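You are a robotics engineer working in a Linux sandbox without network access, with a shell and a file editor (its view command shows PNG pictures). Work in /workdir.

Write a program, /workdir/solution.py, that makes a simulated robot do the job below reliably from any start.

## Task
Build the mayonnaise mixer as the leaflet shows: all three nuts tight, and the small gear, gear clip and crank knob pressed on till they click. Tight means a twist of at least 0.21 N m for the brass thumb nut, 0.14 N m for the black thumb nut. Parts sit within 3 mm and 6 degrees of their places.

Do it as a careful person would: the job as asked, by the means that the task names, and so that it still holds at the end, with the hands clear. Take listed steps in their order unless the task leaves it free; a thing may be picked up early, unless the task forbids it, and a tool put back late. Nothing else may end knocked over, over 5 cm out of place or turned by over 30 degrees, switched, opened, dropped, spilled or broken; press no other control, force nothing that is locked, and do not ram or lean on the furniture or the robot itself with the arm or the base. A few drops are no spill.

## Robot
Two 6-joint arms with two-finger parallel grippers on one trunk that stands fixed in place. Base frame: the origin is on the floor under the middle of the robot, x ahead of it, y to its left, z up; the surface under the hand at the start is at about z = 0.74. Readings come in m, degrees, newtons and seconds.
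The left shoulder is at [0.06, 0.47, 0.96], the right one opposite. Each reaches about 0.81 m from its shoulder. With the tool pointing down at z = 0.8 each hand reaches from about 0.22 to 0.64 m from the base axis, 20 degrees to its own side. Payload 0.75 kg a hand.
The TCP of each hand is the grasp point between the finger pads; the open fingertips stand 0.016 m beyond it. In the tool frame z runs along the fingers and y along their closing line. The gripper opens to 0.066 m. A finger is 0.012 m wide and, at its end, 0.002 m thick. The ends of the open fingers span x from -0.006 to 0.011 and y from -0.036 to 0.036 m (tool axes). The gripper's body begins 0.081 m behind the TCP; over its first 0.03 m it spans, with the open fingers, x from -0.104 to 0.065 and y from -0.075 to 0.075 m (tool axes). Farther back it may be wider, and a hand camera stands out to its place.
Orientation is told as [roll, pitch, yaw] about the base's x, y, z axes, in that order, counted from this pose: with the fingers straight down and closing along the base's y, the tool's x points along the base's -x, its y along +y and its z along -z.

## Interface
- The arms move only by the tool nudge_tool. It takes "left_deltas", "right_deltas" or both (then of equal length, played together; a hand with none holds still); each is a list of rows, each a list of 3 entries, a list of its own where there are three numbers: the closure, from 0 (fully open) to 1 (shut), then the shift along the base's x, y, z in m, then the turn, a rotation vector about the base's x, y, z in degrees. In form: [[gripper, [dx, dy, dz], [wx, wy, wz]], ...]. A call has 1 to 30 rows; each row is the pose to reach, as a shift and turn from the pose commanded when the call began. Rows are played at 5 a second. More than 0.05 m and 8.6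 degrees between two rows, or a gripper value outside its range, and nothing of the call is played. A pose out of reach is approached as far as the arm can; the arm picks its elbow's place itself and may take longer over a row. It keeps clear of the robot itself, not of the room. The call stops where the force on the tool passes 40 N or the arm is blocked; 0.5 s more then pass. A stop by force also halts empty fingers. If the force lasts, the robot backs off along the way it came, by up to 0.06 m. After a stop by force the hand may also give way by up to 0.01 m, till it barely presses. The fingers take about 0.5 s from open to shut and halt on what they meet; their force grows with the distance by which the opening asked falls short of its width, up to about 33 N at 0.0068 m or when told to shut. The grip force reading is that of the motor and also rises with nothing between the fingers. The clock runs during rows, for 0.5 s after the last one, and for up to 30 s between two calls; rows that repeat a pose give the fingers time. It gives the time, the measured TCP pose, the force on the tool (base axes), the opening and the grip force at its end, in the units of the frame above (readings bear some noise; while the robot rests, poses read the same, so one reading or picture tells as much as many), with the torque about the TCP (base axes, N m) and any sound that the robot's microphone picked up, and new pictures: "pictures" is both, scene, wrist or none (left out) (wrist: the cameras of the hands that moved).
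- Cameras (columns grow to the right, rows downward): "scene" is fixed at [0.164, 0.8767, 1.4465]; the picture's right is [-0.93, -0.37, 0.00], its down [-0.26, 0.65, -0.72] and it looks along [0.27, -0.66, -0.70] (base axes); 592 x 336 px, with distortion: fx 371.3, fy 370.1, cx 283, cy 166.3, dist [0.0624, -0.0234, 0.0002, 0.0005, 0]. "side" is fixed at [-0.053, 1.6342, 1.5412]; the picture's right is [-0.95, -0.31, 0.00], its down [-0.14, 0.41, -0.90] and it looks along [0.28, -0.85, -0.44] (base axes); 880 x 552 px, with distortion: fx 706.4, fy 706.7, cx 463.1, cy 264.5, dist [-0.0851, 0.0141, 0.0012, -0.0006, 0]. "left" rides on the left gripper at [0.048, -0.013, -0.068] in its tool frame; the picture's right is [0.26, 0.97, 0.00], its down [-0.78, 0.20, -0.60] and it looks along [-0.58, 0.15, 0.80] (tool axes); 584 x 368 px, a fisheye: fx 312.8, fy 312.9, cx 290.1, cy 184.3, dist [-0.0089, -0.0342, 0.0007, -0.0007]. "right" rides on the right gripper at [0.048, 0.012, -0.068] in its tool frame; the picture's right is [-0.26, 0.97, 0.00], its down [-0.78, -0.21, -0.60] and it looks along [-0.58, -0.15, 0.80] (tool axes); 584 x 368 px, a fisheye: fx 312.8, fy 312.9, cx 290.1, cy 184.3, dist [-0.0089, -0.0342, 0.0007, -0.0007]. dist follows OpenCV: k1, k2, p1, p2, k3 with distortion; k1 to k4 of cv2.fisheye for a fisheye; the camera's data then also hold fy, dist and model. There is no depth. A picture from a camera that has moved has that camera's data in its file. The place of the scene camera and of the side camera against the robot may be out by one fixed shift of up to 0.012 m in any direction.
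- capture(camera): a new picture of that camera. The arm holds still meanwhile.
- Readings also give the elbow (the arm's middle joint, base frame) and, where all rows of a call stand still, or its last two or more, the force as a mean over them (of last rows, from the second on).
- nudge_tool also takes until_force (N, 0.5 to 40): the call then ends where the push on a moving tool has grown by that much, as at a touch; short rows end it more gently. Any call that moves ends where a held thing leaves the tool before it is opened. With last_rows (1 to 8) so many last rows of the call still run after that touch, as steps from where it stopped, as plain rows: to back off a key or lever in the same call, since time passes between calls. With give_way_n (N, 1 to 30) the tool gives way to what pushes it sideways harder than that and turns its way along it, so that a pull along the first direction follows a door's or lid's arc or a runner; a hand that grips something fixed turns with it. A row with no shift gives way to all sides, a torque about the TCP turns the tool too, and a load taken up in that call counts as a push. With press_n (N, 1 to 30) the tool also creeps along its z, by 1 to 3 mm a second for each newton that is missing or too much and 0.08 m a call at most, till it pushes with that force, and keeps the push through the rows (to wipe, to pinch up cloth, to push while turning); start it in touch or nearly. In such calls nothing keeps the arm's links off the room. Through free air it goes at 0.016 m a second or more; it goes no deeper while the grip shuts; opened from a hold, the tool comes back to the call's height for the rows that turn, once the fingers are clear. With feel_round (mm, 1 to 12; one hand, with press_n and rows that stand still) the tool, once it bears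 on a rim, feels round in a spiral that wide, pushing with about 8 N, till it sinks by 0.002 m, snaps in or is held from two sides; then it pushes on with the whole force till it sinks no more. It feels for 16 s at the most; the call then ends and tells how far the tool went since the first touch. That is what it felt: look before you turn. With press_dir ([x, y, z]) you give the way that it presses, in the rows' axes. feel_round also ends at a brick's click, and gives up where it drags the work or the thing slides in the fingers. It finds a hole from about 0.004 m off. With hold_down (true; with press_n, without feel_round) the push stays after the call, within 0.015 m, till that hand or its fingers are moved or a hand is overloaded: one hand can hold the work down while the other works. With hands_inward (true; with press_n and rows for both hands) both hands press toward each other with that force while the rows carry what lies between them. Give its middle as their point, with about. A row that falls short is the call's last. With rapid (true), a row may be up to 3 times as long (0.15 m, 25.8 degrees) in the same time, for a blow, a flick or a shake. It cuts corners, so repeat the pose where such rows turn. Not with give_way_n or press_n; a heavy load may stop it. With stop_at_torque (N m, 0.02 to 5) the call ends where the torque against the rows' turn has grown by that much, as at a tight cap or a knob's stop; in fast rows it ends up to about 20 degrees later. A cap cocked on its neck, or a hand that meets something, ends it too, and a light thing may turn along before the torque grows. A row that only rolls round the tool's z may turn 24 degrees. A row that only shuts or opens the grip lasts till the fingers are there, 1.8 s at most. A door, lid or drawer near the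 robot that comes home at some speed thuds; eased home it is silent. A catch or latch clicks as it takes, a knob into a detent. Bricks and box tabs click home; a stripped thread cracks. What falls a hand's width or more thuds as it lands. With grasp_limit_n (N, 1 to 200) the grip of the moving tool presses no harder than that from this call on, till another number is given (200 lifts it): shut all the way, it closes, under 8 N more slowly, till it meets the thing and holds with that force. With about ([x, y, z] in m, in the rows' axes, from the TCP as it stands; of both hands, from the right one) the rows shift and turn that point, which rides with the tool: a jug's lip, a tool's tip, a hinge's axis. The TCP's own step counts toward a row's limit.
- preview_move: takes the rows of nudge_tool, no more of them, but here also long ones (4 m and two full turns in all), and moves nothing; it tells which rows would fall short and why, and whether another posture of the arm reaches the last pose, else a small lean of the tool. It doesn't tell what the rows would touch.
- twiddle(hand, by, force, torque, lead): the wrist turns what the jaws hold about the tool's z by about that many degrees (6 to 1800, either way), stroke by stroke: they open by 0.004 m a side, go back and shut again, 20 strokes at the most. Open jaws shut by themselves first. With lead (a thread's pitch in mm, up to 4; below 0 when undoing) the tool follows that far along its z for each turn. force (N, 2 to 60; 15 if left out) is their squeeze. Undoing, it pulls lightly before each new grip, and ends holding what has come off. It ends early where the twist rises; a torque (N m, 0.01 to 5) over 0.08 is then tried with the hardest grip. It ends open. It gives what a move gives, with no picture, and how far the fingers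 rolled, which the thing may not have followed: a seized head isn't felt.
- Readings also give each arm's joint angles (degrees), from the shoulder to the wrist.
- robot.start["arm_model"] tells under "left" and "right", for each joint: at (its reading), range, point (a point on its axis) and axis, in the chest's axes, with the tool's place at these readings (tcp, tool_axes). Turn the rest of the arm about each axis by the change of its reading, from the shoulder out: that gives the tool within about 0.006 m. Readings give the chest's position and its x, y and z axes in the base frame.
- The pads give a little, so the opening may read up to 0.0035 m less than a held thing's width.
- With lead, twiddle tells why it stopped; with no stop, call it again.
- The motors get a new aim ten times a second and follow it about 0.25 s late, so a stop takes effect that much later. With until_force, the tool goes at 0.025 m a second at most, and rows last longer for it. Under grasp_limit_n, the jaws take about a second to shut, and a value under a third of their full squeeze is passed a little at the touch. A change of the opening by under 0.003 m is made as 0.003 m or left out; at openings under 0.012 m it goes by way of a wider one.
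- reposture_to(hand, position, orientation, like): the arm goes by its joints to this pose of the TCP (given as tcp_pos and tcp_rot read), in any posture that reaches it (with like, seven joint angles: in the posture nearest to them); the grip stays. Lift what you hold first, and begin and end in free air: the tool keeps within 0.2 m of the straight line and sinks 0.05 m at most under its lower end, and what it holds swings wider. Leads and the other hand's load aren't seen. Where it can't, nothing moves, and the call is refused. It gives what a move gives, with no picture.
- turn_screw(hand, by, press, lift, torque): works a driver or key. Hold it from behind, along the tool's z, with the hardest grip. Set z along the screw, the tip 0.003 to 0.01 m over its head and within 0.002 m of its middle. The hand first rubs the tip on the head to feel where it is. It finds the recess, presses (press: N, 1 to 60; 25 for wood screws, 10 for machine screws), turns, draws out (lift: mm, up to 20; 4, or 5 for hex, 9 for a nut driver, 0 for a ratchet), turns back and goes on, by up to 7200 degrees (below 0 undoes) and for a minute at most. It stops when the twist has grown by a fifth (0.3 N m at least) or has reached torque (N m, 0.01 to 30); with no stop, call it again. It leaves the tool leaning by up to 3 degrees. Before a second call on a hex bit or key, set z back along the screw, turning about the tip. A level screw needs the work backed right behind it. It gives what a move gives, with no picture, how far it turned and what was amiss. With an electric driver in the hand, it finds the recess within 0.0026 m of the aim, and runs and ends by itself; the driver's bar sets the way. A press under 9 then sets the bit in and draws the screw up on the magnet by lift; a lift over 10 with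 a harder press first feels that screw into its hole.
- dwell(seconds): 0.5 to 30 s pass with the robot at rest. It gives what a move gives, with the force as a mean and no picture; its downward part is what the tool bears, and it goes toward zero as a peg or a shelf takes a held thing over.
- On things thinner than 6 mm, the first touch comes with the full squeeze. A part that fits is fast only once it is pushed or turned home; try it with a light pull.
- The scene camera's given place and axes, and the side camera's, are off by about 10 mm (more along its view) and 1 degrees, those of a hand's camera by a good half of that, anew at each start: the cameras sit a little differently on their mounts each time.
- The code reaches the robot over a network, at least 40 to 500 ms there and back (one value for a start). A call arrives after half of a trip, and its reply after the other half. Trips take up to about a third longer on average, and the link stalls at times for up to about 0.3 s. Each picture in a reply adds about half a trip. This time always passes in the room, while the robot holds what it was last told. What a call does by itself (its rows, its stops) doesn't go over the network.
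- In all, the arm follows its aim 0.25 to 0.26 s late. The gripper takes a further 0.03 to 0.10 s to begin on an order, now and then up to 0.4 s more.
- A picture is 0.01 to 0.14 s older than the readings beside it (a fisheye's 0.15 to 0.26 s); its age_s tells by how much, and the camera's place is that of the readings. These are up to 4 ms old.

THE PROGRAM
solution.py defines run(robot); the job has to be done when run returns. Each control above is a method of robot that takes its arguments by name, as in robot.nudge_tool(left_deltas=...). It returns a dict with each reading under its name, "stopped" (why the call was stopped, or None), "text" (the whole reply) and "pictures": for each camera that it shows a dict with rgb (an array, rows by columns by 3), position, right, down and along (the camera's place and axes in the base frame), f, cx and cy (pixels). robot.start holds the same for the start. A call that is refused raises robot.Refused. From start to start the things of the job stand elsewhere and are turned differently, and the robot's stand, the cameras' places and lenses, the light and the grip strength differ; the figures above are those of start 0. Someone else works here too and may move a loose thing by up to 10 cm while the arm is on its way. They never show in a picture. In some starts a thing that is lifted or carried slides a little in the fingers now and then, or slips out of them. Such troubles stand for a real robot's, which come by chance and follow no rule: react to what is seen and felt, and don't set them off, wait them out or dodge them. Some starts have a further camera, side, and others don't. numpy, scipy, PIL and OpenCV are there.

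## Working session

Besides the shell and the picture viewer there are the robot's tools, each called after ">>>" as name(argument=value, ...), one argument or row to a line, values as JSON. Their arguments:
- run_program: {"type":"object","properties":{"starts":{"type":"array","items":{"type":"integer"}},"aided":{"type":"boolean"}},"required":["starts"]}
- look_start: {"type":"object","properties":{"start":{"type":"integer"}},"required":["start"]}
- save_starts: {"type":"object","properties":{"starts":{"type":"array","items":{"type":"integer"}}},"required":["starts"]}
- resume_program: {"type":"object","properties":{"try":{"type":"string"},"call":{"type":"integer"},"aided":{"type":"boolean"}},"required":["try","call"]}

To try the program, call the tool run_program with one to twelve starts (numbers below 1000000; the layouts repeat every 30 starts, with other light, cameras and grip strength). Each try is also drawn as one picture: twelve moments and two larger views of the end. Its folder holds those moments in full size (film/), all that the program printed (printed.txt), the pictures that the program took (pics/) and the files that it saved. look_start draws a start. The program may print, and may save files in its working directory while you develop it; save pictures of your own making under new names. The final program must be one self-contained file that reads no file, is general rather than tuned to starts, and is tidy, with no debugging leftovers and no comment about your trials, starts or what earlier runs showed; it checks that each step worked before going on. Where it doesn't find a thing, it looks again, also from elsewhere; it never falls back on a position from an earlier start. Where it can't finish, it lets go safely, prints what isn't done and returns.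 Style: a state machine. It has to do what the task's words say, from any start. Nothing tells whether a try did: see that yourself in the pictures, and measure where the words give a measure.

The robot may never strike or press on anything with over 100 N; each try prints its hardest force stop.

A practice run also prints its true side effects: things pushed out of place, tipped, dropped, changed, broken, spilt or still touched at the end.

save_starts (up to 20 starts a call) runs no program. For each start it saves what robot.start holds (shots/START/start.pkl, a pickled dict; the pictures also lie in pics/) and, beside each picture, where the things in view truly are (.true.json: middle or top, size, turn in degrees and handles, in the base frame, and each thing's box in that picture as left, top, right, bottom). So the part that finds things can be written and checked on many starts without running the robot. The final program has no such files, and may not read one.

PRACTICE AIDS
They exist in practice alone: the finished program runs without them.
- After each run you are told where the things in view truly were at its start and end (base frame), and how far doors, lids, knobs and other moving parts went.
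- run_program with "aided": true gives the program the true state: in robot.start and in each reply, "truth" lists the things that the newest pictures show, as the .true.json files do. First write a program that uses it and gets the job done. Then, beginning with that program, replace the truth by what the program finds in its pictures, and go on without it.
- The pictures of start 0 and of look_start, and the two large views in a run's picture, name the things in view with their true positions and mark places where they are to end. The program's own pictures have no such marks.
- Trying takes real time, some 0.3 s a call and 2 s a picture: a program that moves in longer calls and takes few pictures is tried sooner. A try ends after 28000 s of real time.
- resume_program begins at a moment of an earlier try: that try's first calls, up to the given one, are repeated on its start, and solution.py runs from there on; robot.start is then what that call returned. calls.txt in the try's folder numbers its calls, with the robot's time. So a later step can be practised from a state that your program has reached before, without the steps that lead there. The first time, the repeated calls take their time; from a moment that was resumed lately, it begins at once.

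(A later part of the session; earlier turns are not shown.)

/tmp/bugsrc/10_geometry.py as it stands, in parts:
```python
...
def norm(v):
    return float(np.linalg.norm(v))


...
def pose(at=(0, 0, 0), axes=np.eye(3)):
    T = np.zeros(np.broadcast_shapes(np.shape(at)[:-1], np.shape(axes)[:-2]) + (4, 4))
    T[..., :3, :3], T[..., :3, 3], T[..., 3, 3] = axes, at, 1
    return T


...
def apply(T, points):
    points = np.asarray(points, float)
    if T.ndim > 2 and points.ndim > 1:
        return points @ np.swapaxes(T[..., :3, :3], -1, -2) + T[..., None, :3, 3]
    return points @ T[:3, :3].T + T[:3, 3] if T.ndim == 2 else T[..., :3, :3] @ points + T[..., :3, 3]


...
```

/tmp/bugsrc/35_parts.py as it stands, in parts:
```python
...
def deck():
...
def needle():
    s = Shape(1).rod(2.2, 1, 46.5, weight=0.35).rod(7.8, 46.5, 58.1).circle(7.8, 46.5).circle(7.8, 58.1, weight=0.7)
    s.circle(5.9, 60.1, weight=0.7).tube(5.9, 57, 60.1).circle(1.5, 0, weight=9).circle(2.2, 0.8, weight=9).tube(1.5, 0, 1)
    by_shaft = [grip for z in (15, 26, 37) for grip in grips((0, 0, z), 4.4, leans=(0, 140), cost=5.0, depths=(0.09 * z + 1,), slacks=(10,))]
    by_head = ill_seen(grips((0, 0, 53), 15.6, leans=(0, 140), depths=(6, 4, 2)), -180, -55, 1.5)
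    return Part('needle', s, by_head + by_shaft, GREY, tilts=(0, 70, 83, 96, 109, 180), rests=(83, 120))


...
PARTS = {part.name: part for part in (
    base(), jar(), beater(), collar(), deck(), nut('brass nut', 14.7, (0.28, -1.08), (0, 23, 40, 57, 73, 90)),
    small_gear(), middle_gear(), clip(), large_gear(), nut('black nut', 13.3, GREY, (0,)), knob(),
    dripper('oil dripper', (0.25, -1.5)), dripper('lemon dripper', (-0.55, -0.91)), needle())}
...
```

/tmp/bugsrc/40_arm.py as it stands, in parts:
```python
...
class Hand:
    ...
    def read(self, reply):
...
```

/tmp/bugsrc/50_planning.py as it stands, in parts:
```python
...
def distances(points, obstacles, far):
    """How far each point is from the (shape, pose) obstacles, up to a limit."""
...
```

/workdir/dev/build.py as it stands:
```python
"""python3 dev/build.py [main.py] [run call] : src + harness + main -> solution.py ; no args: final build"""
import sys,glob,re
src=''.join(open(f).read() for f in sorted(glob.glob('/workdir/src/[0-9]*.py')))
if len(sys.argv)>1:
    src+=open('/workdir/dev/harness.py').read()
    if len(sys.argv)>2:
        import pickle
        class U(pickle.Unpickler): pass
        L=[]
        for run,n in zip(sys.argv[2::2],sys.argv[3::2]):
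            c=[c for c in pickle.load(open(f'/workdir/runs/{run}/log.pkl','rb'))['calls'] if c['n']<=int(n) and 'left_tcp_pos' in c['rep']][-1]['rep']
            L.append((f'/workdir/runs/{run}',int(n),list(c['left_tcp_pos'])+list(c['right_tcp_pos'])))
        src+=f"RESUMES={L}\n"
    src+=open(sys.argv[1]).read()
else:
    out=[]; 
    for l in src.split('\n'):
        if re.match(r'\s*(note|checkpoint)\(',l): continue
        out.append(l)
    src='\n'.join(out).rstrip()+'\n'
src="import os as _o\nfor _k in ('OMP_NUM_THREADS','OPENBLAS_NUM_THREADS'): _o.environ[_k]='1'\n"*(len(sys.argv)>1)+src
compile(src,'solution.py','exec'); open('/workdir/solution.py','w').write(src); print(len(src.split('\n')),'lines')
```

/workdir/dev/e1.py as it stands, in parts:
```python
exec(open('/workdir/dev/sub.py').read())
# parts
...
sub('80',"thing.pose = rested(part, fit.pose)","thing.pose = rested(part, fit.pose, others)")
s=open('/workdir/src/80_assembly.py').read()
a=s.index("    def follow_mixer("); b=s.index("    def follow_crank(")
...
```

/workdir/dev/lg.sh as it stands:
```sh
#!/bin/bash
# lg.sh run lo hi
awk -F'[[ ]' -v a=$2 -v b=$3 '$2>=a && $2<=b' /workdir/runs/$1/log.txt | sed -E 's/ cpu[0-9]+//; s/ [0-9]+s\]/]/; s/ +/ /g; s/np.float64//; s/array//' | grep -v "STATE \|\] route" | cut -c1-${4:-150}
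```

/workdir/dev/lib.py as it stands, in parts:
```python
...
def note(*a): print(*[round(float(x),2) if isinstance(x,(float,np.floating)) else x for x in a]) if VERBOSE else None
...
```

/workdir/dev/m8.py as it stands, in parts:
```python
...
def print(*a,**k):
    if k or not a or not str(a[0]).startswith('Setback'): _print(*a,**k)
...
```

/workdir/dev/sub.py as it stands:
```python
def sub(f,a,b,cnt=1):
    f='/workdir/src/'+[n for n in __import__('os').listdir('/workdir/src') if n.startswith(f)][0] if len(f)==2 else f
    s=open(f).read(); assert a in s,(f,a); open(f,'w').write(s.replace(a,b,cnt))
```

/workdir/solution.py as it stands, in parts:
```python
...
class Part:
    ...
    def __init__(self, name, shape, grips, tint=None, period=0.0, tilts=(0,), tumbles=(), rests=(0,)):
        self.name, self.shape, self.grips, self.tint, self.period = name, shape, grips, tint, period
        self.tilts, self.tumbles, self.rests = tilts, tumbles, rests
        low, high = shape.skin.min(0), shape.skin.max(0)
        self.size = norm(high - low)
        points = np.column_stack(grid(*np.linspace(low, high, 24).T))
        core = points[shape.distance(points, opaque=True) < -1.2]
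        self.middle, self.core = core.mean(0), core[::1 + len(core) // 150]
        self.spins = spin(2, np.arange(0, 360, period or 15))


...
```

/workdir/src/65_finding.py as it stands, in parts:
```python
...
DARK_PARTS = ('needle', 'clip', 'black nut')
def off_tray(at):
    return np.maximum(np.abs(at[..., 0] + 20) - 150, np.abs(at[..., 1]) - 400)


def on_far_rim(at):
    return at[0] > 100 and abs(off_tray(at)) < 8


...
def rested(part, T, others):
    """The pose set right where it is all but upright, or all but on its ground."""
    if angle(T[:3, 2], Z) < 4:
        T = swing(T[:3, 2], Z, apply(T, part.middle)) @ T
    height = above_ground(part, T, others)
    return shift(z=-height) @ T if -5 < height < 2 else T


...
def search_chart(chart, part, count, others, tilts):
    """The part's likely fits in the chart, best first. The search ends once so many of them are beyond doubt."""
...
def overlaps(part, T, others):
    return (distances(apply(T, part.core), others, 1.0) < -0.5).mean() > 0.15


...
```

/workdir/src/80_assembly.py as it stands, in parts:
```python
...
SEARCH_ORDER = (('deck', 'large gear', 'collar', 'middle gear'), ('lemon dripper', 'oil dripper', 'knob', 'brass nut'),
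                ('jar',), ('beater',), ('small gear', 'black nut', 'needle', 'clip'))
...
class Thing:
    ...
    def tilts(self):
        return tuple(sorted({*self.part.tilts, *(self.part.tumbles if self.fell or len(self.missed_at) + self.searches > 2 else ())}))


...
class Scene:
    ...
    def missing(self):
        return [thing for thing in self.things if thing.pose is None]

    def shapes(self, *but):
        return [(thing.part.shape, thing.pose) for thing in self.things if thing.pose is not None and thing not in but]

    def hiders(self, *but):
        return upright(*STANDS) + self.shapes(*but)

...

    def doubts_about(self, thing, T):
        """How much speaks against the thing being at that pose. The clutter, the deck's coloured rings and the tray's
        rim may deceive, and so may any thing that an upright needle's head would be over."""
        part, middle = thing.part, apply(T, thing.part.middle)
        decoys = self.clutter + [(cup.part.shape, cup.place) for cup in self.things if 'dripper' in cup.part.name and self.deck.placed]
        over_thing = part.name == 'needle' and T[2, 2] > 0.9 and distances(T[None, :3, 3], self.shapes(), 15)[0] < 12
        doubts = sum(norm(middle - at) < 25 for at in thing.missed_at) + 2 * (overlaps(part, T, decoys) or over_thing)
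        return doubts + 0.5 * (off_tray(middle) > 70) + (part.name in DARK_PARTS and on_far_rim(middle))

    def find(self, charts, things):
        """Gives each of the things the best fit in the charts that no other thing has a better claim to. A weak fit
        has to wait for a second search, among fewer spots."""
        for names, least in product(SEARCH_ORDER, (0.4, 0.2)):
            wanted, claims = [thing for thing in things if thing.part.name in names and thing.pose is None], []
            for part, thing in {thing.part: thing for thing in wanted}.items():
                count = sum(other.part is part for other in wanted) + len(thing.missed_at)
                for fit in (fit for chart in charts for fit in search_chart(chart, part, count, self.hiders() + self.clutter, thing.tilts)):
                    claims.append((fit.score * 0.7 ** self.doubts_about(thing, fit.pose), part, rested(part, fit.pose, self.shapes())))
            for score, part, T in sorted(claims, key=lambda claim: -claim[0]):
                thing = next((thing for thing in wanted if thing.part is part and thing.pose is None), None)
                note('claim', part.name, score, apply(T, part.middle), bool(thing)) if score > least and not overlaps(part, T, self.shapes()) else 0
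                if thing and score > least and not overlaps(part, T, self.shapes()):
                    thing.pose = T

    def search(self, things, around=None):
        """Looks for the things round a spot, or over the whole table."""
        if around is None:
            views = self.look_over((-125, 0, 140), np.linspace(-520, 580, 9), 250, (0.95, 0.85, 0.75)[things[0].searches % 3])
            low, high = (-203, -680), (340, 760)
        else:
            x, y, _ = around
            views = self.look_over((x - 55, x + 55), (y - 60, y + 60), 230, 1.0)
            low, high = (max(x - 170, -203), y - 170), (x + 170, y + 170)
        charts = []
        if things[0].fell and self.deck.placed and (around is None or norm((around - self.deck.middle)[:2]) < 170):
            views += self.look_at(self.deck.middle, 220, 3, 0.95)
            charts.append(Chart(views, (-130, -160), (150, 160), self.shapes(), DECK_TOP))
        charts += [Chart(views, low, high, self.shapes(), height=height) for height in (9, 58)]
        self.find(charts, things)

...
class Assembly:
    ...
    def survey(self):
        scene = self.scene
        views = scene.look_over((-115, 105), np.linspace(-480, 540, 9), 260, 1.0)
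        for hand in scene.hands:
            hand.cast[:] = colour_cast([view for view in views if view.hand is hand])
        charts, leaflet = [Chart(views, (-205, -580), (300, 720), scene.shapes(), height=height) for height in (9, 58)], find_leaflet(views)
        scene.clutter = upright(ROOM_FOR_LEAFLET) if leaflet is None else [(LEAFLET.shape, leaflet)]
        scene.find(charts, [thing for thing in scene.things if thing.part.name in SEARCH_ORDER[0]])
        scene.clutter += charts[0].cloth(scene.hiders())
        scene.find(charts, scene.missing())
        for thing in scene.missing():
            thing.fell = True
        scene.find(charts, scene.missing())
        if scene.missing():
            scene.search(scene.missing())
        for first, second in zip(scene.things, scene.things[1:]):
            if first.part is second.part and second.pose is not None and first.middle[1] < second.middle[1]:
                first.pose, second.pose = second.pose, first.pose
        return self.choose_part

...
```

```bash
cd /workdir; python3 - <<'E'
exec(open('/workdir/dev/sub.py').read())
s=open('src/80_assembly.py').read()
a=s.index("    def doubts_about(self"); b=s.index("    def search(self, things")
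s=s[:a]+'''    def doubts_about(self, thing, T):
        """How much speaks against the thing being at that pose. The clutter, the deck's coloured rings and the tray's
        rim may deceive."""
        part, middle = thing.part, apply(T, thing.part.middle)
        decoys = self.clutter + [(cup.part.shape, cup.place) for cup in self.things if 'dripper' in cup.part.name and self.deck.placed]
        doubts = sum(norm(middle - at) < 25 for at in thing.missed_at) + 2 * overlaps(part, T, decoys)
        return doubts + 0.5 * (off_tray(middle) > 70) + (part.name in DARK_PARTS and on_far_rim(middle))

    def has_room(self, part, T):
        """Whether no other thing is at that pose, nor a loose one at the tip of an upright needle."""
        loose = self.shapes(*(thing for thing in self.things if thing.placed))
        return not (overlaps(part, T, self.shapes()) or part.name == 'needle' and T[2, 2] > 0.9 and distances(T[None, :3, 3], loose, 15)[0] < 12)

    def find(self, charts, things):
        """Gives each of the things the best fit in the charts that no other thing has a better claim to. A weak fit
        has to wait for a second search, among fewer spots and more tilts."""
        for names, least in product(SEARCH_ORDER, (0.4, 0.2)):
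            wanted, claims = [thing for thing in things if thing.part.name in names and thing.pose is None], []
            for part, thing in {thing.part: thing for thing in wanted}.items():
                count = sum(other.part is part for other in wanted) + len(thing.missed_at)
                tilts = thing.tilts if least > 0.3 else part.tilts + part.tumbles
                for fit in (fit for chart in charts for fit in search_chart(chart, part, count, self.hiders() + self.clutter, tilts)):
                    claims.append((fit.score * 0.7 ** self.doubts_about(thing, fit.pose), part, rested(part, fit.pose, self.shapes())))
            for score, part, T in sorted(claims, key=lambda claim: -claim[0]):
                thing = next((thing for thing in wanted if thing.part is part and thing.pose is None), None)
                note('claim', part.name, score, apply(T, part.middle), bool(thing)) if score > least and self.has_room(part, T) else 0
                if thing and score > least and self.has_room(part, T):
                    thing.pose = T

'''+s[b:]
open('src/80_assembly.py','w').write(s)
sub('80','''        for thing in scene.missing():
            thing.fell = True
        scene.find(charts, scene.missing())
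''','')
sub('80','''        return tuple(sorted({*self.part.tilts, *(self.part.tumbles if self.fell or len(self.missed_at) + self.searches > 2 else ())}))''','''        return self.part.tilts + (self.part.tumbles if self.fell or len(self.missed_at) + self.searches > 2 else ())''')
E
python3 - <<'E'
exec(open('/workdir/dev/lib.py').read())
for p in PARTS.values(): print(p.name,p.tilts,p.tumbles,p.rests)
E
export OMP_NUM_THREADS=1 OPENBLAS_NUM_THREADS=1; (python3 dev/find_test.py 037_start372 037_start376 > /tmp/f1.txt 2>&1 &  python3 dev/find_test.py 037_start384 037_start383 > /tmp/f2.txt 2>&1; wait); cat /tmp/f1.txt /tmp/f2.txt; bash dev/lg.sh 037_start371 516 560 150 | head -20
```

```text
base (0,) () (0,)
jar (0,) () (0,)
beater (0,) (9, 90, 102, 114) (0,)
collar (0, 11) () (0,)
deck (0,) () (0,)
brass nut (0, 23, 40, 57, 73, 90) (23, 40, 90, 150, 180) (0, 30, 90, 104, 180)
small gear (0, 20, 39) (90, 123, 180) (0, 30, 90, 123)
middle gear (0, 10, 21, 33) () (0,)
clip (0,) (90, 180) (0, 30, 90, 108, 180)
large gear (0, 12) () (0,)
black nut (0,) (23, 40, 90, 150, 180) (0, 30, 90, 104, 180)
knob (0, 85) (70, 100, 180) (0, 85)
oil dripper (0, 90) (70, 110, 180) (0, 90)
lemon dripper (0, 90) (70, 110, 180) (0, 90)
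needle (0, 70, 83, 96, 109, 180) () (83, 120)
372 157s weak: knob 0.43 beater 0.46 needle 0.42 | false: |
376 95s weak: needle 0.47 needle 0.41 | false: needle 0.34[-79 665] | needle off 411 tilt 96/3
384 91s weak: needle 0.41 | false: clip 0.45[-156  368] | needle off 38 tilt 104/79
383 96s weak: needle 0.44 needle 0.39 | false: needle 0.38[-78 664] |
[516] spot needle 0.07 332 [-0.83 2.39 1.32] 79.76 0.0
[516] SETBACK the needle is not where it was
[547] claim needle 0.47 [-31.46 11.44 165.79] True
[549] spot needle 0.55 312 [-0.52 -0.45 0.05] 15.1 0.0
[549] plan right 3.41 least 1.46 1.4 lean -36 [ 0. 0. 53.] 29.6
[551] last look 0.53 176 [ 1.57 1.29 -1.09 -0.86 -1.84 0.44]
[556] gripped 14.7 15.6 [-3.45 -1.35 -1.74 0.34 0.1 -0.06] 28.2
[557] in hand 0.45 166 14.7 [-3.21 -0.61 -0.54 -0.63 0.7 0.91]
[559] in hand 0.62 170 14.7 [ 1.03 0.34 -1.48 -0.17 3.53 0.34]
[560] in hand 0.62 169 14.7 [-0.06 0.03 0.05 0.02 0.06 -0.07]
[560] mixer 0.7 71 [-0.7 0.07 -0.33 0.06 0.04 0.24] base [0.01 0.47] -0.05
[560] parent 0.88 44 [-2.28 0.56 -0.38 -0.24 -0.16 -0. ]
```

```bash
cd /workdir; python3 - <<'E'
exec(open('/workdir/dev/sub.py').read())
sub('35','self.tilts, self.tumbles, self.rests = tilts, tumbles, rests','self.tilts, self.tumbles, self.rests = tilts, tuple(tilt for tilt in tumbles if tilt not in tilts), rests')
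E
export OMP_NUM_THREADS=1 OPENBLAS_NUM_THREADS=1; python3 dev/held_test.py jar needle clip 2>&1 | tail -12 | cut -c1-200; ONLY="clip" python3 dev/see_test.py search c runs/037_start376 runs/037_start361; python3 dev/build.py; python3 dev/lint.py; cp solution.py old/final_l.py; rm -rf old/src_l; cp -r src old/src_l; cat /tmp/smoke/t.py; cd /tmp/smoke && timeout 100 python3 t.py 2>&1 | tail -5
```

```text
   024_start61 872 False lean -44 [ 0.  0. 53.] prior [ 0.6  6.1 -0.5] -0.7 fit [ 0.5  6.  -0.5] -1.1 true tilt 2
   024_start62 716 True lean 84 [ 0.  0. 53.] prior [-11.8  13.1  -5. ] -1.6 fit [-12.3  13.5  -6.2] 1.3 true tilt 84
   024_start62 719 False lean 84 [ 0.  0. 53.] prior [-0.9 -4.4 -5.9] 1.5 fit [-0.8 -5.5 -4.9] 1.5 true tilt 2
   024_start62 742 True lean -52 [ 0.  0. 53.] prior [17.2 -2.7 10.8] -0.8 fit [17.7 -2.2 10.5] -0.2 true tilt 80
   024_start62 744 False lean -52 [ 0.  0. 53.] prior [ 1.1 10.8 -1.3] 0.5 fit [ 1.8 10.8 -2.4] 0.6 true tilt 0
   024_start63 662 True lean -52 [ 0.  0. 53.] prior [ 4.2 -4.3  3.3] -0.9 fit [ 4.9 -4.1  2.6] 0.4 true tilt 83
   024_start63 687 False lean 100 [ 0.  0. 53.] prior [ 1.2  5.6 -0.2] 1.3 fit [0.9 6.  0.2] 2.5 true tilt 85
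   024_start63 701 True lean -52 [ 0.  0. 53.] prior [-2.1 -4.9  0.2] -0.1 fit [-0.8 -5.3 -1.3] 0.3 true tilt 83
   024_start85 685 True lean 84 [ 0.  0. 53.] prior [-3.5 -1.3  0.7] -0.8 fit [-5.  -0.1  0.9] -1.1 true tilt 83
   026_start68 996 True lean -68 [ 0.  0. 53.] prior [ 1.  -2.1 -1.8] -1.6 fit [ 2.8 -2.4 -3.7] -0.7 true tilt 99
needle 112 first prior rms [4.7 7.4 2.5 1.9] first fit [4.7 7.5 2.4 1.4] all fit mean [ 0.2  0.3 -0.3  0.2] sd [3.7 6.8 2.  1.6]
clip 58 first prior rms [0.9 1.  1.2 1. ] first fit [1.  1.1 1.  0.7] all fit mean [-0.3  0.2  0.4  0.2] sd [1.  1.  0.9 0.6]
2481 lines
unread attrs set()
long []
[]
import pickle,sys,numpy as np
sys.path.insert(0,'/workdir')
import solution as S
class Stop(BaseException): pass
class R:
    class Refused(Exception): pass
    def __init__(s,n): s.start=pickle.load(open(f'/workdir/shots/{n}/start.pkl','rb')); s.k=0
    def nudge_tool(s,**k):
        print('nudge',[ (a,len(b)) if isinstance(b,list) else (a,b) for a,b in k.items()]); s.k+=1
        if s.k>=2: raise Stop
        return dict(s.start,stopped=None)
    def capture(s,camera): return s.start
try: S.run(R(15))
except Stop: print('stopped ok')
print(open('log.txt').read())
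# drop injection on a checkpoint
import glob,os
run='031_start140'
ls=[l for l in open(f'/workdir/runs/{run}/log.txt') if 'STATE carry_part clip' in l]
n=int(ls[0][1:].split()[0])
class R2(R):
    def nudge_tool(s,**k):
        print('nudge',[ (a,len(b)) if isinstance(b,list) else (a,b) for a,b in k.items()]); return dict(rep,pictures=s.start['pictures'],stopped=None)
S.LOG=S.Logged(R2(20))
job,state=S.restore(f'/workdir/runs/{run}/ck/{n}.pkl'); rep=job.hand.reply
S.DROPS.append(job.thing)
try: job.carry_part()
except S.Trouble as e: print('trouble',e)
print(job.recover().__name__, job.thing.fell, job.thing.missed_at)
print(open('log.txt').read()[-600:])
Traceback (most recent call last):
  File "/tmp/smoke/t.py", line 24, in <module>
    S.LOG=S.Logged(R2(20))
          ^^^^^^^^
AttributeError: module 'solution' has no attribute 'Logged'
```

>>> run_program(
  starts=[201,202,203,204,205,206,207,208,209,210,211,212],
)

```text
start 201: the program ran to its end; ended at 1877 s after 716 calls; force stops 0; side effects: none; picture: runs/038_start201/film.png
truly, at the start (base frame, m): mixer jar middle [0.525, -0.012, 0.789], turned -90.0 degrees; beater middle [0.328, -0.016, 0.808], turned 67.0 degrees; splash collar middle [0.549, 0.173, 0.759], turned 69.0 degrees; gear deck middle [0.505, -0.452, 0.785], turned -90.0 degrees; middle gear middle [0.666, -0.519, 0.745], turned -156.0 degrees; large gear middle [0.349, -0.392, 0.763], turned -90.0 degrees; oil dripper middle [0.381, 0.229, 0.766], turned 173.0 degrees; drip needle middle [0.367, 0.093, 0.758], turned 178.0 degrees; lemon dripper middle [0.433, 0.238, 0.766], turned 111.0 degrees; drip needle middle [0.336, 0.089, 0.758], turned 138.0 degrees; brass thumb nut middle [0.316, -0.494,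 0.759], turned -86.0 degrees; brass thumb nut middle [0.322, -0.309, 0.759], turned 64.0 degrees; small gear middle [0.614, -0.16, 0.75], turned 78.0 degrees; gear clip middle [0.35, -0.24, 0.759], turned -14.0 degrees; black thumb nut middle [0.348, -0.188, 0.759], turned 39.0 degrees; crank knob middle [0.34, -0.137, 0.781], turned -90.0 degrees
truly, at the end (base frame, m): mixer jar middle [0.443, -0.226, 0.807], turned -78.0 degrees; beater middle [0.443, -0.226, 0.831], turned 56.0 degrees; splash collar middle [0.443, -0.226, 0.845], turned 53.0 degrees; gear deck middle [0.477, -0.229, 0.881], turned -94.0 degrees; middle gear middle [0.475, -0.23, 0.875], turned -155.0 degrees; large gear middle [0.535, -0.233, 0.881], turned -96.0 degrees; oil dripper middle [0.417, -0.2, 0.885], turned -141.0 degrees; drip needle middle [0.418, -0.199, 0.899], turned -19.0 degrees; lemon dripper middle [0.413, -0.248, 0.885], turned 60.0 degrees; drip needle middle [0.414, -0.247, 0.899], turned 117.0 degrees; brass thumb nut middle [0.423, -0.31, 0.877], turned -77.0 degrees; brass thumb nut middle [0.433, -0.14, 0.877], turned 122.0 degrees; small gear middle [0.443, -0.226, 0.881], turned 137.0 degrees; gear clip middle [0.476, -0.229, 0.888], turned 158.0 degrees; black thumb nut middle [0.536, -0.233, 0.9], turned 76.0 degrees; crank knob middle [0.564, -0.236, 0.906], turned -110.0 degrees
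Setback: the needle is not where it was.
Setback: the oil dripper is not where it was.
Setback: the fingers are held up at the needle.
Setback: the needle is not to be seen.
The mixer is built.

start 202: the program ran to its end; ended at 1955 s after 759 calls; force stops 0; side effects: none; picture: runs/038_start202/film.png
truly, at the start (base frame, m): mixer jar middle [0.558, 0.109, 0.789], turned -27.0 degrees; beater middle [0.385, 0.078, 0.808], turned -90.0 degrees; splash collar middle [0.524, 0.328, 0.754], turned -61.0 degrees; gear deck middle [0.505, -0.352, 0.785], turned -90.0 degrees; middle gear middle [0.55, -0.475, 0.757], turned 67.0 degrees; large gear middle [0.349, -0.292, 0.763], turned -90.0 degrees; oil dripper middle [0.409, 0.327, 0.766], turned 78.0 degrees; drip needle middle [0.356, 0.232, 0.758], turned 122.0 degrees; lemon dripper middle [0.42, 0.148, 0.778], turned -34.0 degrees; drip needle middle [0.304, 0.147, 0.757], turned 144.0 degrees; brass thumb nut middle [0.281, -0.398, 0.754], turned -88.0 degrees; brass thumb nut middle [0.356, -0.51, 0.753], turned 63.0 degrees; small gear middle [0.545, -0.274, 0.762], turned -90.0 degrees; gear clip middle [0.34, -0.167, 0.759], turned -90.0 degrees; black thumb nut middle [0.337, -0.087, 0.759], turned -88.0 degrees; crank knob middle [0.334, -0.015, 0.763], turned 124.0 degrees
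truly, at the end (base frame, m): mixer jar middle [0.46, -0.104, 0.807], turned -82.0 degrees; beater middle [0.46, -0.103, 0.831], turned -93.0 degrees; splash collar middle [0.46, -0.104, 0.845], turned 138.0 degrees; gear deck middle [0.494, -0.103, 0.881], turned -88.0 degrees; middle gear middle [0.493, -0.103, 0.875], turned 79.0 degrees; large gear middle [0.553, -0.1, 0.881], turned -91.0 degrees; oil dripper middle [0.431, -0.082, 0.885], turned 137.0 degrees; drip needle middle [0.429, -0.083, 0.899], turned 76.0 degrees; lemon dripper middle [0.432, -0.129, 0.885], turned 13.0 degrees; drip needle middle [0.431, -0.13, 0.899], turned 48.0 degrees; brass thumb nut middle [0.441, -0.019, 0.877], turned -22.0 degrees; brass thumb nut middle [0.448, -0.189, 0.877], turned -175.0 degrees; small gear middle [0.46, -0.103, 0.881], turned -77.0 degrees; gear clip middle [0.493, -0.103, 0.888], turned -26.0 degrees; black thumb nut middle [0.553, -0.1, 0.9], turned -46.0 degrees; crank knob middle [0.582, -0.1, 0.906], turned 146.0 degrees
The mixer is built.

start 203: the program ran to its end; ended at 1590 s after 682 calls; force stops 0; side effects: none; picture: runs/038_start203/film.png
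truly, at the start (base frame, m): mixer jar middle [0.555, 0.083, 0.789], turned 178.0 degrees; beater middle [0.385, 0.078, 0.808], turned -90.0 degrees; splash collar middle [0.521, 0.316, 0.756], turned 132.0 degrees; gear deck middle [0.504, -0.352, 0.785], turned -90.0 degrees; middle gear middle [0.621, -0.517, 0.745], turned -54.0 degrees; large gear middle [0.349, -0.292, 0.763], turned -90.0 degrees; oil dripper middle [0.323, 0.335, 0.766], turned 21.0 degrees; drip needle middle [0.37, 0.243, 0.758], turned 59.0 degrees; lemon dripper middle [0.381, 0.152, 0.778], turned 31.0 degrees; drip needle middle [0.339, 0.271, 0.758], turned -79.0 degrees; brass thumb nut middle [0.366, -0.511, 0.753], turned -66.0 degrees; brass thumb nut middle [0.305, -0.432, 0.759], turned 33.0 degrees; small gear middle [0.616, -0.162, 0.75], turned 84.0 degrees; gear clip middle [0.34, -0.167, 0.759], turned -90.0 degrees; black thumb nut middle [0.34, -0.102, 0.759], turned -90.0 degrees; crank knob middle [0.34, -0.037, 0.781], turned -90.0 degrees
truly, at the end (base frame, m): mixer jar middle [0.465, -0.101, 0.807], turned 144.0 degrees; beater middle [0.464, -0.102, 0.831], turned -93.0 degrees; splash collar middle [0.463, -0.102, 0.845], turned 15.0 degrees; gear deck middle [0.499, -0.103, 0.881], turned -91.0 degrees; middle gear middle [0.497, -0.104, 0.875], turned -38.0 degrees; large gear middle [0.558, -0.103, 0.881], turned -92.0 degrees; oil dripper middle [0.437, -0.079, 0.885], turned -114.0 degrees; drip needle middle [0.434, -0.126, 0.899], turned 60.0 degrees; lemon dripper middle [0.435, -0.126, 0.885], turned 59.0 degrees; drip needle middle [0.437, -0.081, 0.899], turned 58.0 degrees; brass thumb nut middle [0.449, -0.187, 0.877], turned 31.0 degrees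; brass thumb nut middle [0.45, -0.017, 0.877], turned -100.0 degrees; small gear middle [0.464, -0.102, 0.881], turned 66.0 degrees; gear clip middle [0.497, -0.103, 0.888], turned -19.0 degrees; black thumb nut middle [0.558, -0.104, 0.9], turned -54.0 degrees; crank knob middle [0.587, -0.104, 0.906], turned -62.0 degrees
The mixer is built.

start 204: the program ran to its end; ended at 2300 s after 1037 calls; force stops 0; side effects: none; picture: runs/038_start204/film.png
truly, at the start (base frame, m): mixer jar middle [0.65, 0.232, 0.789], turned -157.0 degrees; beater middle [0.512, 0.195, 0.808], turned -172.0 degrees; splash collar middle [0.666, 0.421, 0.754], turned -55.0 degrees; gear deck middle [0.605, -0.252, 0.785], turned -90.0 degrees; middle gear middle [0.758, -0.357, 0.745], turned -50.0 degrees; large gear middle [0.449, -0.192, 0.763], turned -90.0 degrees; oil dripper middle [0.498, 0.467, 0.754], turned -16.0 degrees; drip needle middle [0.414, 0.388, 0.756], turned -16.0 degrees; lemon dripper middle [0.421, 0.298, 0.778], turned -9.0 degrees; drip needle middle [0.539, 0.395, 0.758], turned -93.0 degrees; brass thumb nut middle [0.511, -0.39, 0.759], turned -149.0 degrees; brass thumb nut middle [0.406, -0.283, 0.759], turned -7.0 degrees; small gear middle [0.621, -0.386, 0.762], turned 24.0 degrees; gear clip middle [0.44, -0.067, 0.759], turned -90.0 degrees; black thumb nut middle [0.44, -0.002, 0.759], turned -90.0 degrees; crank knob middle [0.44, 0.063, 0.781], turned -90.0 degrees
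truly, at the end (base frame, m): mixer jar middle [0.54, -0.024, 0.807], turned -176.0 degrees; beater middle [0.54, -0.024, 0.831], turned -120.0 degrees; splash collar middle [0.539, -0.023, 0.845], turned -134.0 degrees; gear deck middle [0.575, -0.027, 0.881], turned -95.0 degrees; middle gear middle [0.573, -0.026, 0.875], turned -57.0 degrees; large gear middle [0.634, -0.032, 0.881], turned -95.0 degrees; oil dripper middle [0.515, 0.001, 0.885], turned -50.0 degrees; drip needle middle [0.511, -0.043, 0.899], turned 39.0 degrees; lemon dripper middle [0.511, -0.045, 0.885], turned 37.0 degrees; drip needle middle [0.516, 0.002, 0.899], turned 22.0 degrees; brass thumb nut middle [0.518, -0.108, 0.877], turned -61.0 degrees; brass thumb nut middle [0.532, 0.062, 0.877], turned 61.0 degrees; small gear middle [0.54, -0.025, 0.881], turned 0.0 degrees; gear clip middle [0.573, -0.027, 0.888], turned -46.0 degrees; black thumb nut middle [0.634, -0.032, 0.9], turned -45.0 degrees; crank knob middle [0.663, -0.035, 0.906], turned -73.0 degrees
Setback: the right arm did not get through (stopped in row 4 (right hand): the held thing left the tool; the commanded pose is now the measured one).
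Setback: the fingers missed the black nut.
Setback: the needle is not where it was.
The mixer is built.

start 205: the program ran to its end; ended at 3262 s after 1026 calls; force stops 0; side effects: none; picture: runs/038_start205/film.png
truly, at the start (base frame, m): mixer jar middle [0.561, 0.187, 0.789], turned 93.0 degrees; beater middle [0.322, 0.163, 0.808], turned -95.0 degrees; splash collar middle [0.562, 0.335, 0.759], turned 95.0 degrees; gear deck middle [0.505, -0.252, 0.785], turned -90.0 degrees; middle gear middle [0.52, -0.188, 0.757], turned 38.0 degrees; large gear middle [0.349, -0.192, 0.763], turned -90.0 degrees; oil dripper middle [0.396, 0.243, 0.778], turned -144.0 degrees; drip needle middle [0.325, 0.401, 0.753], turned -59.0 degrees; lemon dripper middle [0.406, 0.385, 0.778], turned 1.0 degrees; drip needle middle [0.385, 0.415, 0.746], turned 99.0 degrees; brass thumb nut middle [0.296, -0.294, 0.759], turned 104.0 degrees; brass thumb nut middle [0.44, -0.388, 0.759], turned -58.0 degrees; small gear middle [0.606, -0.384, 0.756], turned 175.0 degrees; gear clip middle [0.34, -0.067, 0.759], turned -90.0 degrees; black thumb nut middle [0.34, -0.002, 0.759], turned -90.0 degrees; crank knob middle [0.34, 0.063, 0.781], turned -90.0 degrees
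truly, at the end (base frame, m): mixer jar middle [0.464, -0.008, 0.807], turned 59.0 degrees; beater middle [0.464, -0.008, 0.831], turned -160.0 degrees; splash collar middle [0.463, -0.007, 0.845], turned 121.0 degrees; gear deck middle [0.498, -0.011, 0.881], turned -94.0 degrees; middle gear middle [0.496, -0.01, 0.875], turned 60.0 degrees; large gear middle [0.557, -0.014, 0.881], turned -93.0 degrees; oil dripper middle [0.437, 0.016, 0.885], turned -88.0 degrees; drip needle middle [0.439, -0.011, 0.899], turned 23.0 degrees; lemon dripper middle [0.434, -0.031, 0.885], turned 34.0 degrees; drip needle middle [0.436, 0.016, 0.899], turned -154.0 degrees; brass thumb nut middle [0.455, 0.078, 0.877], turned 9.0 degrees; brass thumb nut middle [0.444, -0.092, 0.877], turned -25.0 degrees; small gear middle [0.464, -0.008, 0.881], turned -158.0 degrees; gear clip middle [0.497, -0.011, 0.888], turned -94.0 degrees; black thumb nut middle [0.557, -0.015, 0.9], turned -48.0 degrees; crank knob middle [0.586, -0.016, 0.906], turned -65.0 degrees
Setback: the needle does not go on.
Setback: the needle is not in its place.
Setback: the needle is not in its place.
Setback: there is no way to take the needle.
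Setback: there is no way to take the needle.
Setback: the needle is not where it was.
Setback: the needle is not to be seen.
Setback: the needle is not where it was.
Setback: the needle is not where it was.
Setback: the needle is not where it was.
Setback: the needle is not where it was.
Setback: the needle is not where it was.
Setback: the needle is not where it was.
Setback: the needle is not to be seen.
Setback: the needle is not to be seen.
Setback: the needle is not to be seen.
Setback: the needle is not to be seen.
Setback: the needle is not to be seen.
Setback: the needle is not where it was.
Setback: the needle is not where it was.
Not done: needle.

start 206: the program ran to its end; ended at 1759 s after 768 calls; force stops 0; side effects: none; picture: runs/038_start206/film.png
truly, at the start (base frame, m): mixer jar middle [0.525, 0.138, 0.789], turned -90.0 degrees; beater middle [0.314, 0.148, 0.808], turned -1.0 degrees; splash collar middle [0.548, 0.371, 0.755], turned 154.0 degrees; gear deck middle [0.505, -0.302, 0.785], turned -90.0 degrees; middle gear middle [0.613, -0.359, 0.751], turned 31.0 degrees; large gear middle [0.319, -0.251, 0.763], turned 179.0 degrees; oil dripper middle [0.53, 0.242, 0.778], turned -67.0 degrees; drip needle middle [0.293, 0.328, 0.754], turned -48.0 degrees; lemon dripper middle [0.466, 0.241, 0.778], turned -134.0 degrees; drip needle middle [0.384, 0.365, 0.746], turned -68.0 degrees; brass thumb nut middle [0.322, -0.39, 0.759], turned -47.0 degrees; brass thumb nut middle [0.393, -0.285, 0.759], turned 98.0 degrees; small gear middle [0.624, -0.299, 0.75], turned -11.0 degrees; gear clip middle [0.365, -0.127, 0.759], turned 0.0 degrees; black thumb nut middle [0.344, -0.075, 0.759], turned 92.0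 degrees; crank knob middle [0.34, 0.013, 0.781], turned -90.0 degrees
truly, at the end (base frame, m): mixer jar middle [0.467, -0.053, 0.807], turned -134.0 degrees; beater middle [0.467, -0.054, 0.831], turned -41.0 degrees; splash collar middle [0.465, -0.053, 0.845], turned 48.0 degrees; gear deck middle [0.502, -0.055, 0.881], turned -92.0 degrees; middle gear middle [0.5, -0.054, 0.875], turned 48.0 degrees; large gear middle [0.56, -0.057, 0.881], turned -97.0 degrees; oil dripper middle [0.439, -0.029, 0.885], turned -39.0 degrees; drip needle middle [0.44, -0.078, 0.899], turned 76.0 degrees; lemon dripper middle [0.439, -0.078, 0.885], turned 115.0 degrees; drip needle middle [0.44, -0.028, 0.899], turned 179.0 degrees; brass thumb nut middle [0.449, -0.139, 0.877], turned -67.0 degrees; brass thumb nut middle [0.454, 0.031, 0.877], turned -39.0 degrees; small gear middle [0.467, -0.055, 0.881], turned 22.0 degrees; gear clip middle [0.5, -0.055, 0.888], turned 59.0 degrees; black thumb nut middle [0.561, -0.057, 0.9], turned 147.0 degrees; crank knob middle [0.589, -0.06, 0.906], turned -47.0 degrees
Setback: the brass nut is not before the fingers.
Setback: the brass nut is not where it was.
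Setback: the right arm did not get through (stopped in row 5 (right hand): the held thing left the tool; the commanded pose is now the measured one).
The mixer is built.

start 207: the program ran to its end; ended at 1647 s after 643 calls; force stops 0; side effects: none; picture: runs/038_start207/film.png
truly, at the start (base frame, m): mixer jar middle [0.509, 0.154, 0.789], turned -39.0 degrees; beater middle [0.335, 0.128, 0.808], turned -90.0 degrees; splash collar middle [0.475, 0.356, 0.757], turned -8.0 degrees; gear deck middle [0.455, -0.302, 0.785], turned -90.0 degrees; middle gear middle [0.496, -0.254, 0.757], turned -79.0 degrees; large gear middle [0.271, -0.319, 0.763], turned -96.0 degrees; oil dripper middle [0.298, 0.325, 0.778], turned 173.0 degrees; drip needle middle [0.444, 0.25, 0.758], turned 176.0 degrees; lemon dripper middle [0.386, 0.277, 0.766], turned -24.0 degrees; drip needle middle [0.231, 0.372, 0.77], turned 31.0 degrees; brass thumb nut middle [0.336, -0.447, 0.759], turned -1.0 degrees; brass thumb nut middle [0.407, -0.46, 0.754], turned -27.0 degrees; small gear middle [0.576, -0.315, 0.75], turned -123.0 degrees; gear clip middle [0.306, -0.137, 0.759], turned -106.0 degrees; black thumb nut middle [0.29, -0.052, 0.759], turned -90.0 degrees; crank knob middle [0.29, 0.013, 0.781], turned -90.0 degrees
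truly, at the end (base frame, m): mixer jar middle [0.415, -0.053, 0.807], turned -101.0 degrees; beater middle [0.415, -0.053, 0.831], turned -160.0 degrees; splash collar middle [0.415, -0.053, 0.845], turned -129.0 degrees; gear deck middle [0.449, -0.053, 0.881], turned -90.0 degrees; middle gear middle [0.448, -0.052, 0.875], turned -140.0 degrees; large gear middle [0.508, -0.053, 0.881], turned -89.0 degrees; oil dripper middle [0.386, -0.028, 0.885], turned 48.0 degrees; drip needle middle [0.385, -0.077, 0.899], turned 29.0 degrees; lemon dripper middle [0.386, -0.078, 0.885], turned 137.0 degrees; drip needle middle [0.386, -0.026, 0.899], turned -165.0 degrees; brass thumb nut middle [0.4, 0.033, 0.877], turned -102.0 degrees; brass thumb nut middle [0.4, -0.137, 0.877], turned 80.0 degrees; small gear middle [0.415, -0.053, 0.881], turned -84.0 degrees; gear clip middle [0.448, -0.053, 0.888], turned -43.0 degrees; black thumb nut middle [0.508, -0.053, 0.9], turned 7.0 degrees; crank knob middle [0.537, -0.052, 0.906], turned -60.0 degrees
Setback: the middle gear is not before the fingers.
Setback: the black nut is not before the fingers.
Setback: the black nut is not where it was.
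The mixer is built.

start 208: the program ran to its end; ended at 1558 s after 603 calls; force stops 0; side effects: none; picture: runs/038_start208/film.png
truly, at the start (base frame, m): mixer jar middle [0.475, 0.038, 0.789], turned -90.0 degrees; beater middle [0.299, 0.018, 0.808], turned -64.0 degrees; splash collar middle [0.499, 0.188, 0.759], turned -3.0 degrees; gear deck middle [0.455, -0.402, 0.785], turned -90.0 degrees; middle gear middle [0.461, -0.595, 0.745], turned -21.0 degrees; large gear middle [0.299, -0.342, 0.763], turned -90.0 degrees; oil dripper middle [0.313, 0.331, 0.754], turned 165.0 degrees; drip needle middle [0.413, 0.264, 0.753], turned 170.0 degrees; lemon dripper middle [0.472, 0.283, 0.766], turned 79.0 degrees; drip needle middle [0.262, 0.11, 0.758], turned 169.0 degrees; brass thumb nut middle [0.297, -0.563, 0.75], turned 83.0 degrees; brass thumb nut middle [0.297, -0.418, 0.759], turned 157.0 degrees; small gear middle [0.555, -0.564, 0.75], turned 58.0 degrees; gear clip middle [0.29, -0.217, 0.759], turned -90.0 degrees; black thumb nut middle [0.29, -0.152, 0.759], turned -90.0 degrees; crank knob middle [0.29, -0.087, 0.781], turned -90.0 degrees
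truly, at the end (base frame, m): mixer jar middle [0.415, -0.152, 0.807], turned -117.0 degrees; beater middle [0.415, -0.152, 0.831], turned -45.0 degrees; splash collar middle [0.415, -0.15, 0.845], turned 42.0 degrees; gear deck middle [0.449, -0.152, 0.881], turned -90.0 degrees; middle gear middle [0.448, -0.152, 0.875], turned 9.0 degrees; large gear middle [0.509, -0.152, 0.881], turned -96.0 degrees; oil dripper middle [0.386, -0.128, 0.885], turned 103.0 degrees; drip needle middle [0.385, -0.127, 0.899], turned -135.0 degrees; lemon dripper middle [0.386, -0.177, 0.885], turned -56.0 degrees; drip needle middle [0.387, -0.176, 0.899], turned 5.0 degrees; brass thumb nut middle [0.4, -0.238, 0.877], turned -148.0 degrees; brass thumb nut middle [0.399, -0.068, 0.877], turned 9.0 degrees; small gear middle [0.415, -0.152, 0.881], turned 138.0 degrees; gear clip middle [0.448, -0.152, 0.888], turned 136.0 degrees; black thumb nut middle [0.508, -0.151, 0.9], turned -36.0 degrees; crank knob middle [0.537, -0.155, 0.906], turned -75.0 degrees
Setback: the right hand did not get through (stopped in row 7 (right hand): the held thing left the tool; the commanded pose is now the measured one).
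The mixer is built.

start 209: the program ran to its end; ended at 1899 s after 553 calls; force stops 0; side effects: none; picture: runs/038_start209/film.png
truly, at the start (base frame, m): mixer jar middle [0.525, 0.088, 0.789], turned -90.0 degrees; beater middle [0.335, 0.084, 0.808], turned -146.0 degrees; splash collar middle [0.42, 0.338, 0.753], turned -168.0 degrees; gear deck middle [0.505, -0.352, 0.785], turned -90.0 degrees; middle gear middle [0.515, -0.422, 0.757], turned -67.0 degrees; large gear middle [0.459, -0.517, 0.76], turned 179.0 degrees; oil dripper middle [0.525, 0.194, 0.778], turned 22.0 degrees; drip needle middle [0.374, 0.221, 0.758], turned -154.0 degrees; lemon dripper middle [0.321, 0.319, 0.766], turned 8.0 degrees; drip needle middle [0.561, 0.285, 0.758], turned 101.0 degrees; brass thumb nut middle [0.297, -0.411, 0.759], turned 31.0 degrees; brass thumb nut middle [0.318, -0.498, 0.759], turned -49.0 degrees; small gear middle [0.615, -0.145, 0.75], turned 136.0 degrees; gear clip middle [0.335, -0.051, 0.759], turned -83.0 degrees; black thumb nut middle [0.357, -0.106, 0.759], turned 101.0 degrees; crank knob middle [0.356, 0.009, 0.763], turned 54.0 degrees
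truly, at the end (base frame, m): mixer jar middle [0.447, -0.101, 0.807], turned -140.0 degrees; beater middle [0.447, -0.102, 0.831], turned -172.0 degrees; splash collar middle [0.446, -0.102, 0.845], turned 35.0 degrees; gear deck middle [0.482, -0.106, 0.881], turned -96.0 degrees; middle gear middle [0.513, -0.422, 0.757], turned -67.0 degrees; large gear middle [0.457, -0.518, 0.76], turned 179.0 degrees; oil dripper middle [0.524, 0.194, 0.778], turned 22.0 degrees; drip needle middle [0.373, 0.221, 0.758], turned -154.0 degrees; lemon dripper middle [0.321, 0.319, 0.766], turned 8.0 degrees; drip needle middle [0.56, 0.286, 0.758], turned 101.0 degrees; brass thumb nut middle [0.442, -0.016, 0.877], turned -172.0 degrees; brass thumb nut middle [0.423, -0.185, 0.877], turned -35.0 degrees; small gear middle [0.638, -0.126, 0.75], turned 136.0 degrees; gear clip middle [0.334, -0.051, 0.759], turned -84.0 degrees; black thumb nut middle [0.356, -0.106, 0.759], turned 100.0 degrees; crank knob middle [0.358, 0.007, 0.762], turned -19.0 degrees
Setback: the small gear is not before the fingers.
Setback: there is no way to take the small gear.
Setback: the small gear is not where it was.
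Setback: there is no way to take the small gear.
Setback: there is no way to take the small gear.
Setback: the small gear is not where it was.
Setback: there is no way to take the small gear.
Setback: there is no way to take the small gear.
Setback: the small gear is not where it was.
Setback: there is no way to take the small gear.
Setback: there is no way to take the small gear.
Setback: the small gear is not where it was.
Setback: the small gear is not where it was.
Setback: the small gear is not to be seen.
Setback: the small gear is not to be seen.
Setback: the small gear is not to be seen.
Setback: the small gear is not to be seen.
Setback: the small gear is not to be seen.
Setback: the small gear is not to be seen.
Setback: the small gear is not to be seen.
Not done: small gear, middle gear, clip, large gear, black nut, knob, oil dripper, lemon dripper, needle, needle.

start 210: the program ran to its end; ended at 1881 s after 761 calls; force stops 0; side effects: none; picture: runs/038_start210/film.png
truly, at the start (base frame, m): mixer jar middle [0.525, 0.238, 0.789], turned -90.0 degrees; beater middle [0.336, 0.233, 0.808], turned 26.0 degrees; splash collar middle [0.545, 0.384, 0.759], turned -7.0 degrees; gear deck middle [0.505, -0.202, 0.785], turned -90.0 degrees; middle gear middle [0.506, -0.262, 0.757], turned 103.0 degrees; large gear middle [0.321, -0.149, 0.763], turned -94.0 degrees; oil dripper middle [0.439, 0.346, 0.778], turned 125.0 degrees; drip needle middle [0.434, 0.47, 0.746], turned 47.0 degrees; lemon dripper middle [0.387, 0.407, 0.778], turned -72.0 degrees; drip needle middle [0.417, 0.585, 0.746], turned 17.0 degrees; brass thumb nut middle [0.3, -0.275, 0.759], turned -39.0 degrees; brass thumb nut middle [0.489, -0.363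, 0.75], turned 66.0 degrees; small gear middle [0.545, -0.124, 0.762], turned -90.0 degrees; gear clip middle [0.34, -0.017, 0.759], turned -90.0 degrees; black thumb nut middle [0.34, 0.048, 0.759], turned -90.0 degrees; crank knob middle [0.349, 0.092, 0.762], turned 117.0 degrees
truly, at the end (base frame, m): mixer jar middle [0.468, 0.049, 0.807], turned -119.0 degrees; beater middle [0.469, 0.049, 0.831], turned -34.0 degrees; splash collar middle [0.468, 0.048, 0.845], turned -78.0 degrees; gear deck middle [0.503, 0.051, 0.881], turned -88.0 degrees; middle gear middle [0.502, 0.05, 0.875], turned 15.0 degrees; large gear middle [0.562, 0.052, 0.881], turned -96.0 degrees; oil dripper middle [0.44, 0.074, 0.885], turned 93.0 degrees; drip needle middle [0.441, 0.026, 0.899], turned -43.0 degrees; lemon dripper middle [0.441, 0.024, 0.885], turned -41.0 degrees; drip needle middle [0.441, 0.075, 0.899], turned 32.0 degrees; brass thumb nut middle [0.452, 0.134, 0.877], turned -145.0 degrees; brass thumb nut middle [0.456, -0.036, 0.877], turned -158.0 degrees; small gear middle [0.469, 0.049, 0.881], turned -79.0 degrees; gear clip middle [0.502, 0.051, 0.888], turned -89.0 degrees; black thumb nut middle [0.563, 0.052, 0.9], turned -146.0 degrees; crank knob middle [0.591, 0.049, 0.906], turned -146.0 degrees
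Setback: the black nut does not go on.
Setback: the black nut does not go on.
The mixer is built.

start 211: the program ran to its end; ended at 1837 s after 862 calls; force stops 0; side effects: none; picture: runs/038_start211/film.png
truly, at the start (base frame, m): mixer jar middle [0.575, 0.138, 0.789], turned -90.0 degrees; beater middle [0.374, 0.113, 0.808], turned 111.0 degrees; splash collar middle [0.612, 0.306, 0.759], turned -25.0 degrees; gear deck middle [0.555, -0.302, 0.785], turned -90.0 degrees; middle gear middle [0.564, -0.35, 0.757], turned 147.0 degrees; large gear middle [0.399, -0.242, 0.763], turned -90.0 degrees; oil dripper middle [0.441, 0.34, 0.778], turned 109.0 degrees; drip needle middle [0.512, 0.317, 0.758], turned -53.0 degrees; lemon dripper middle [0.388, 0.252, 0.778], turned -123.0 degrees; drip needle middle [0.483, 0.201, 0.758], turned 136.0 degrees; brass thumb nut middle [0.354, -0.158, 0.759], turned 64.0 degrees; brass thumb nut middle [0.412, -0.443, 0.759], turned -180.0 degrees; small gear middle [0.595, -0.224, 0.762], turned -90.0 degrees; gear clip middle [0.39, -0.117, 0.759], turned -90.0 degrees; black thumb nut middle [0.39, -0.052, 0.759], turned -90.0 degrees; crank knob middle [0.39, 0.013, 0.781], turned -90.0 degrees
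truly, at the end (base frame, m): mixer jar middle [0.516, -0.053, 0.807], turned -93.0 degrees; beater middle [0.517, -0.053, 0.831], turned 88.0 degrees; splash collar middle [0.516, -0.053, 0.845], turned -125.0 degrees; gear deck middle [0.552, -0.054, 0.881], turned -92.0 degrees; middle gear middle [0.55, -0.054, 0.875], turned -167.0 degrees; large gear middle [0.611, -0.057, 0.881], turned -103.0 degrees; oil dripper middle [0.491, -0.028, 0.885], turned 168.0 degrees; drip needle middle [0.489, -0.027, 0.899], turned 59.0 degrees; lemon dripper middle [0.489, -0.076, 0.885], turned -10.0 degrees; drip needle middle [0.49, -0.075, 0.899], turned 71.0 degrees; brass thumb nut middle [0.506, 0.033, 0.877], turned 138.0 degrees; brass thumb nut middle [0.498, -0.137, 0.877], turned -120.0 degrees; small gear middle [0.517, -0.053, 0.881], turned -76.0 degrees; gear clip middle [0.55, -0.054, 0.888], turned -31.0 degrees; black thumb nut middle [0.611, -0.057, 0.9], turned -46.0 degrees; crank knob middle [0.639, -0.063, 0.906], turned -69.0 degrees
Setback: the beater does not go on.
Setback: the lemon dripper is not where it was.
Setback: the left hand did not get through (stopped in row 7 (left hand): the held thing left the tool; the commanded pose is now the measured one).
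The mixer is built.

start 212: the program ran to its end; ended at 1814 s after 825 calls; force stops 0; side effects: none; picture: runs/038_start212/film.png
truly, at the start (base frame, m): mixer jar middle [0.532, 0.145, 0.789], turned 171.0 degrees; beater middle [0.38, 0.154, 0.808], turned -86.0 degrees; splash collar middle [0.626, 0.317, 0.757], turned 57.0 degrees; gear deck middle [0.555, -0.302, 0.785], turned -90.0 degrees; middle gear middle [0.584, -0.423, 0.757], turned 96.0 degrees; large gear middle [0.392, -0.343, 0.763], turned 83.0 degrees; oil dripper middle [0.482, 0.386, 0.766], turned -13.0 degrees; drip needle middle [0.482, 0.342, 0.757], turned 60.0 degrees; lemon dripper middle [0.416, 0.221, 0.778], turned 180.0 degrees; drip needle middle [0.381, 0.327, 0.758], turned 38.0 degrees; brass thumb nut middle [0.346, -0.146, 0.759], turned 95.0 degrees; brass thumb nut middle [0.349, -0.436, 0.759], turned 129.0 degrees; small gear middle [0.595, -0.224, 0.762], turned -90.0 degrees; gear clip middle [0.39, -0.117, 0.759], turned -90.0 degrees; black thumb nut middle [0.39, -0.052, 0.759], turned -90.0 degrees; crank knob middle [0.396, 0.076, 0.762], turned -6.0 degrees
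truly, at the end (base frame, m): mixer jar middle [0.514, -0.053, 0.807], turned 110.0 degrees; beater middle [0.515, -0.053, 0.831], turned -93.0 degrees; splash collar middle [0.513, -0.052, 0.845], turned -4.0 degrees; gear deck middle [0.55, -0.055, 0.881], turned -92.0 degrees; middle gear middle [0.548, -0.055, 0.875], turned 165.0 degrees; large gear middle [0.609, -0.056, 0.881], turned -95.0 degrees; oil dripper middle [0.488, -0.029, 0.885], turned -135.0 degrees; drip needle middle [0.489, -0.078, 0.899], turned 14.0 degrees; lemon dripper middle [0.488, -0.077, 0.885], turned 43.0 degrees; drip needle middle [0.488, -0.028, 0.899], turned 31.0 degrees; brass thumb nut middle [0.504, 0.031, 0.877], turned 161.0 degrees; brass thumb nut middle [0.497, -0.139, 0.877], turned -78.0 degrees; small gear middle [0.515, -0.053, 0.881], turned -77.0 degrees; gear clip middle [0.549, -0.055, 0.888], turned -32.0 degrees; black thumb nut middle [0.609, -0.056, 0.9], turned -50.0 degrees; crank knob middle [0.638, -0.058, 0.906], turned -144.0 degrees
Setback: the beater does not go on.
Setback: the needle is not where it was.
Setback: the needle is not to be seen.
The mixer is built.
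```

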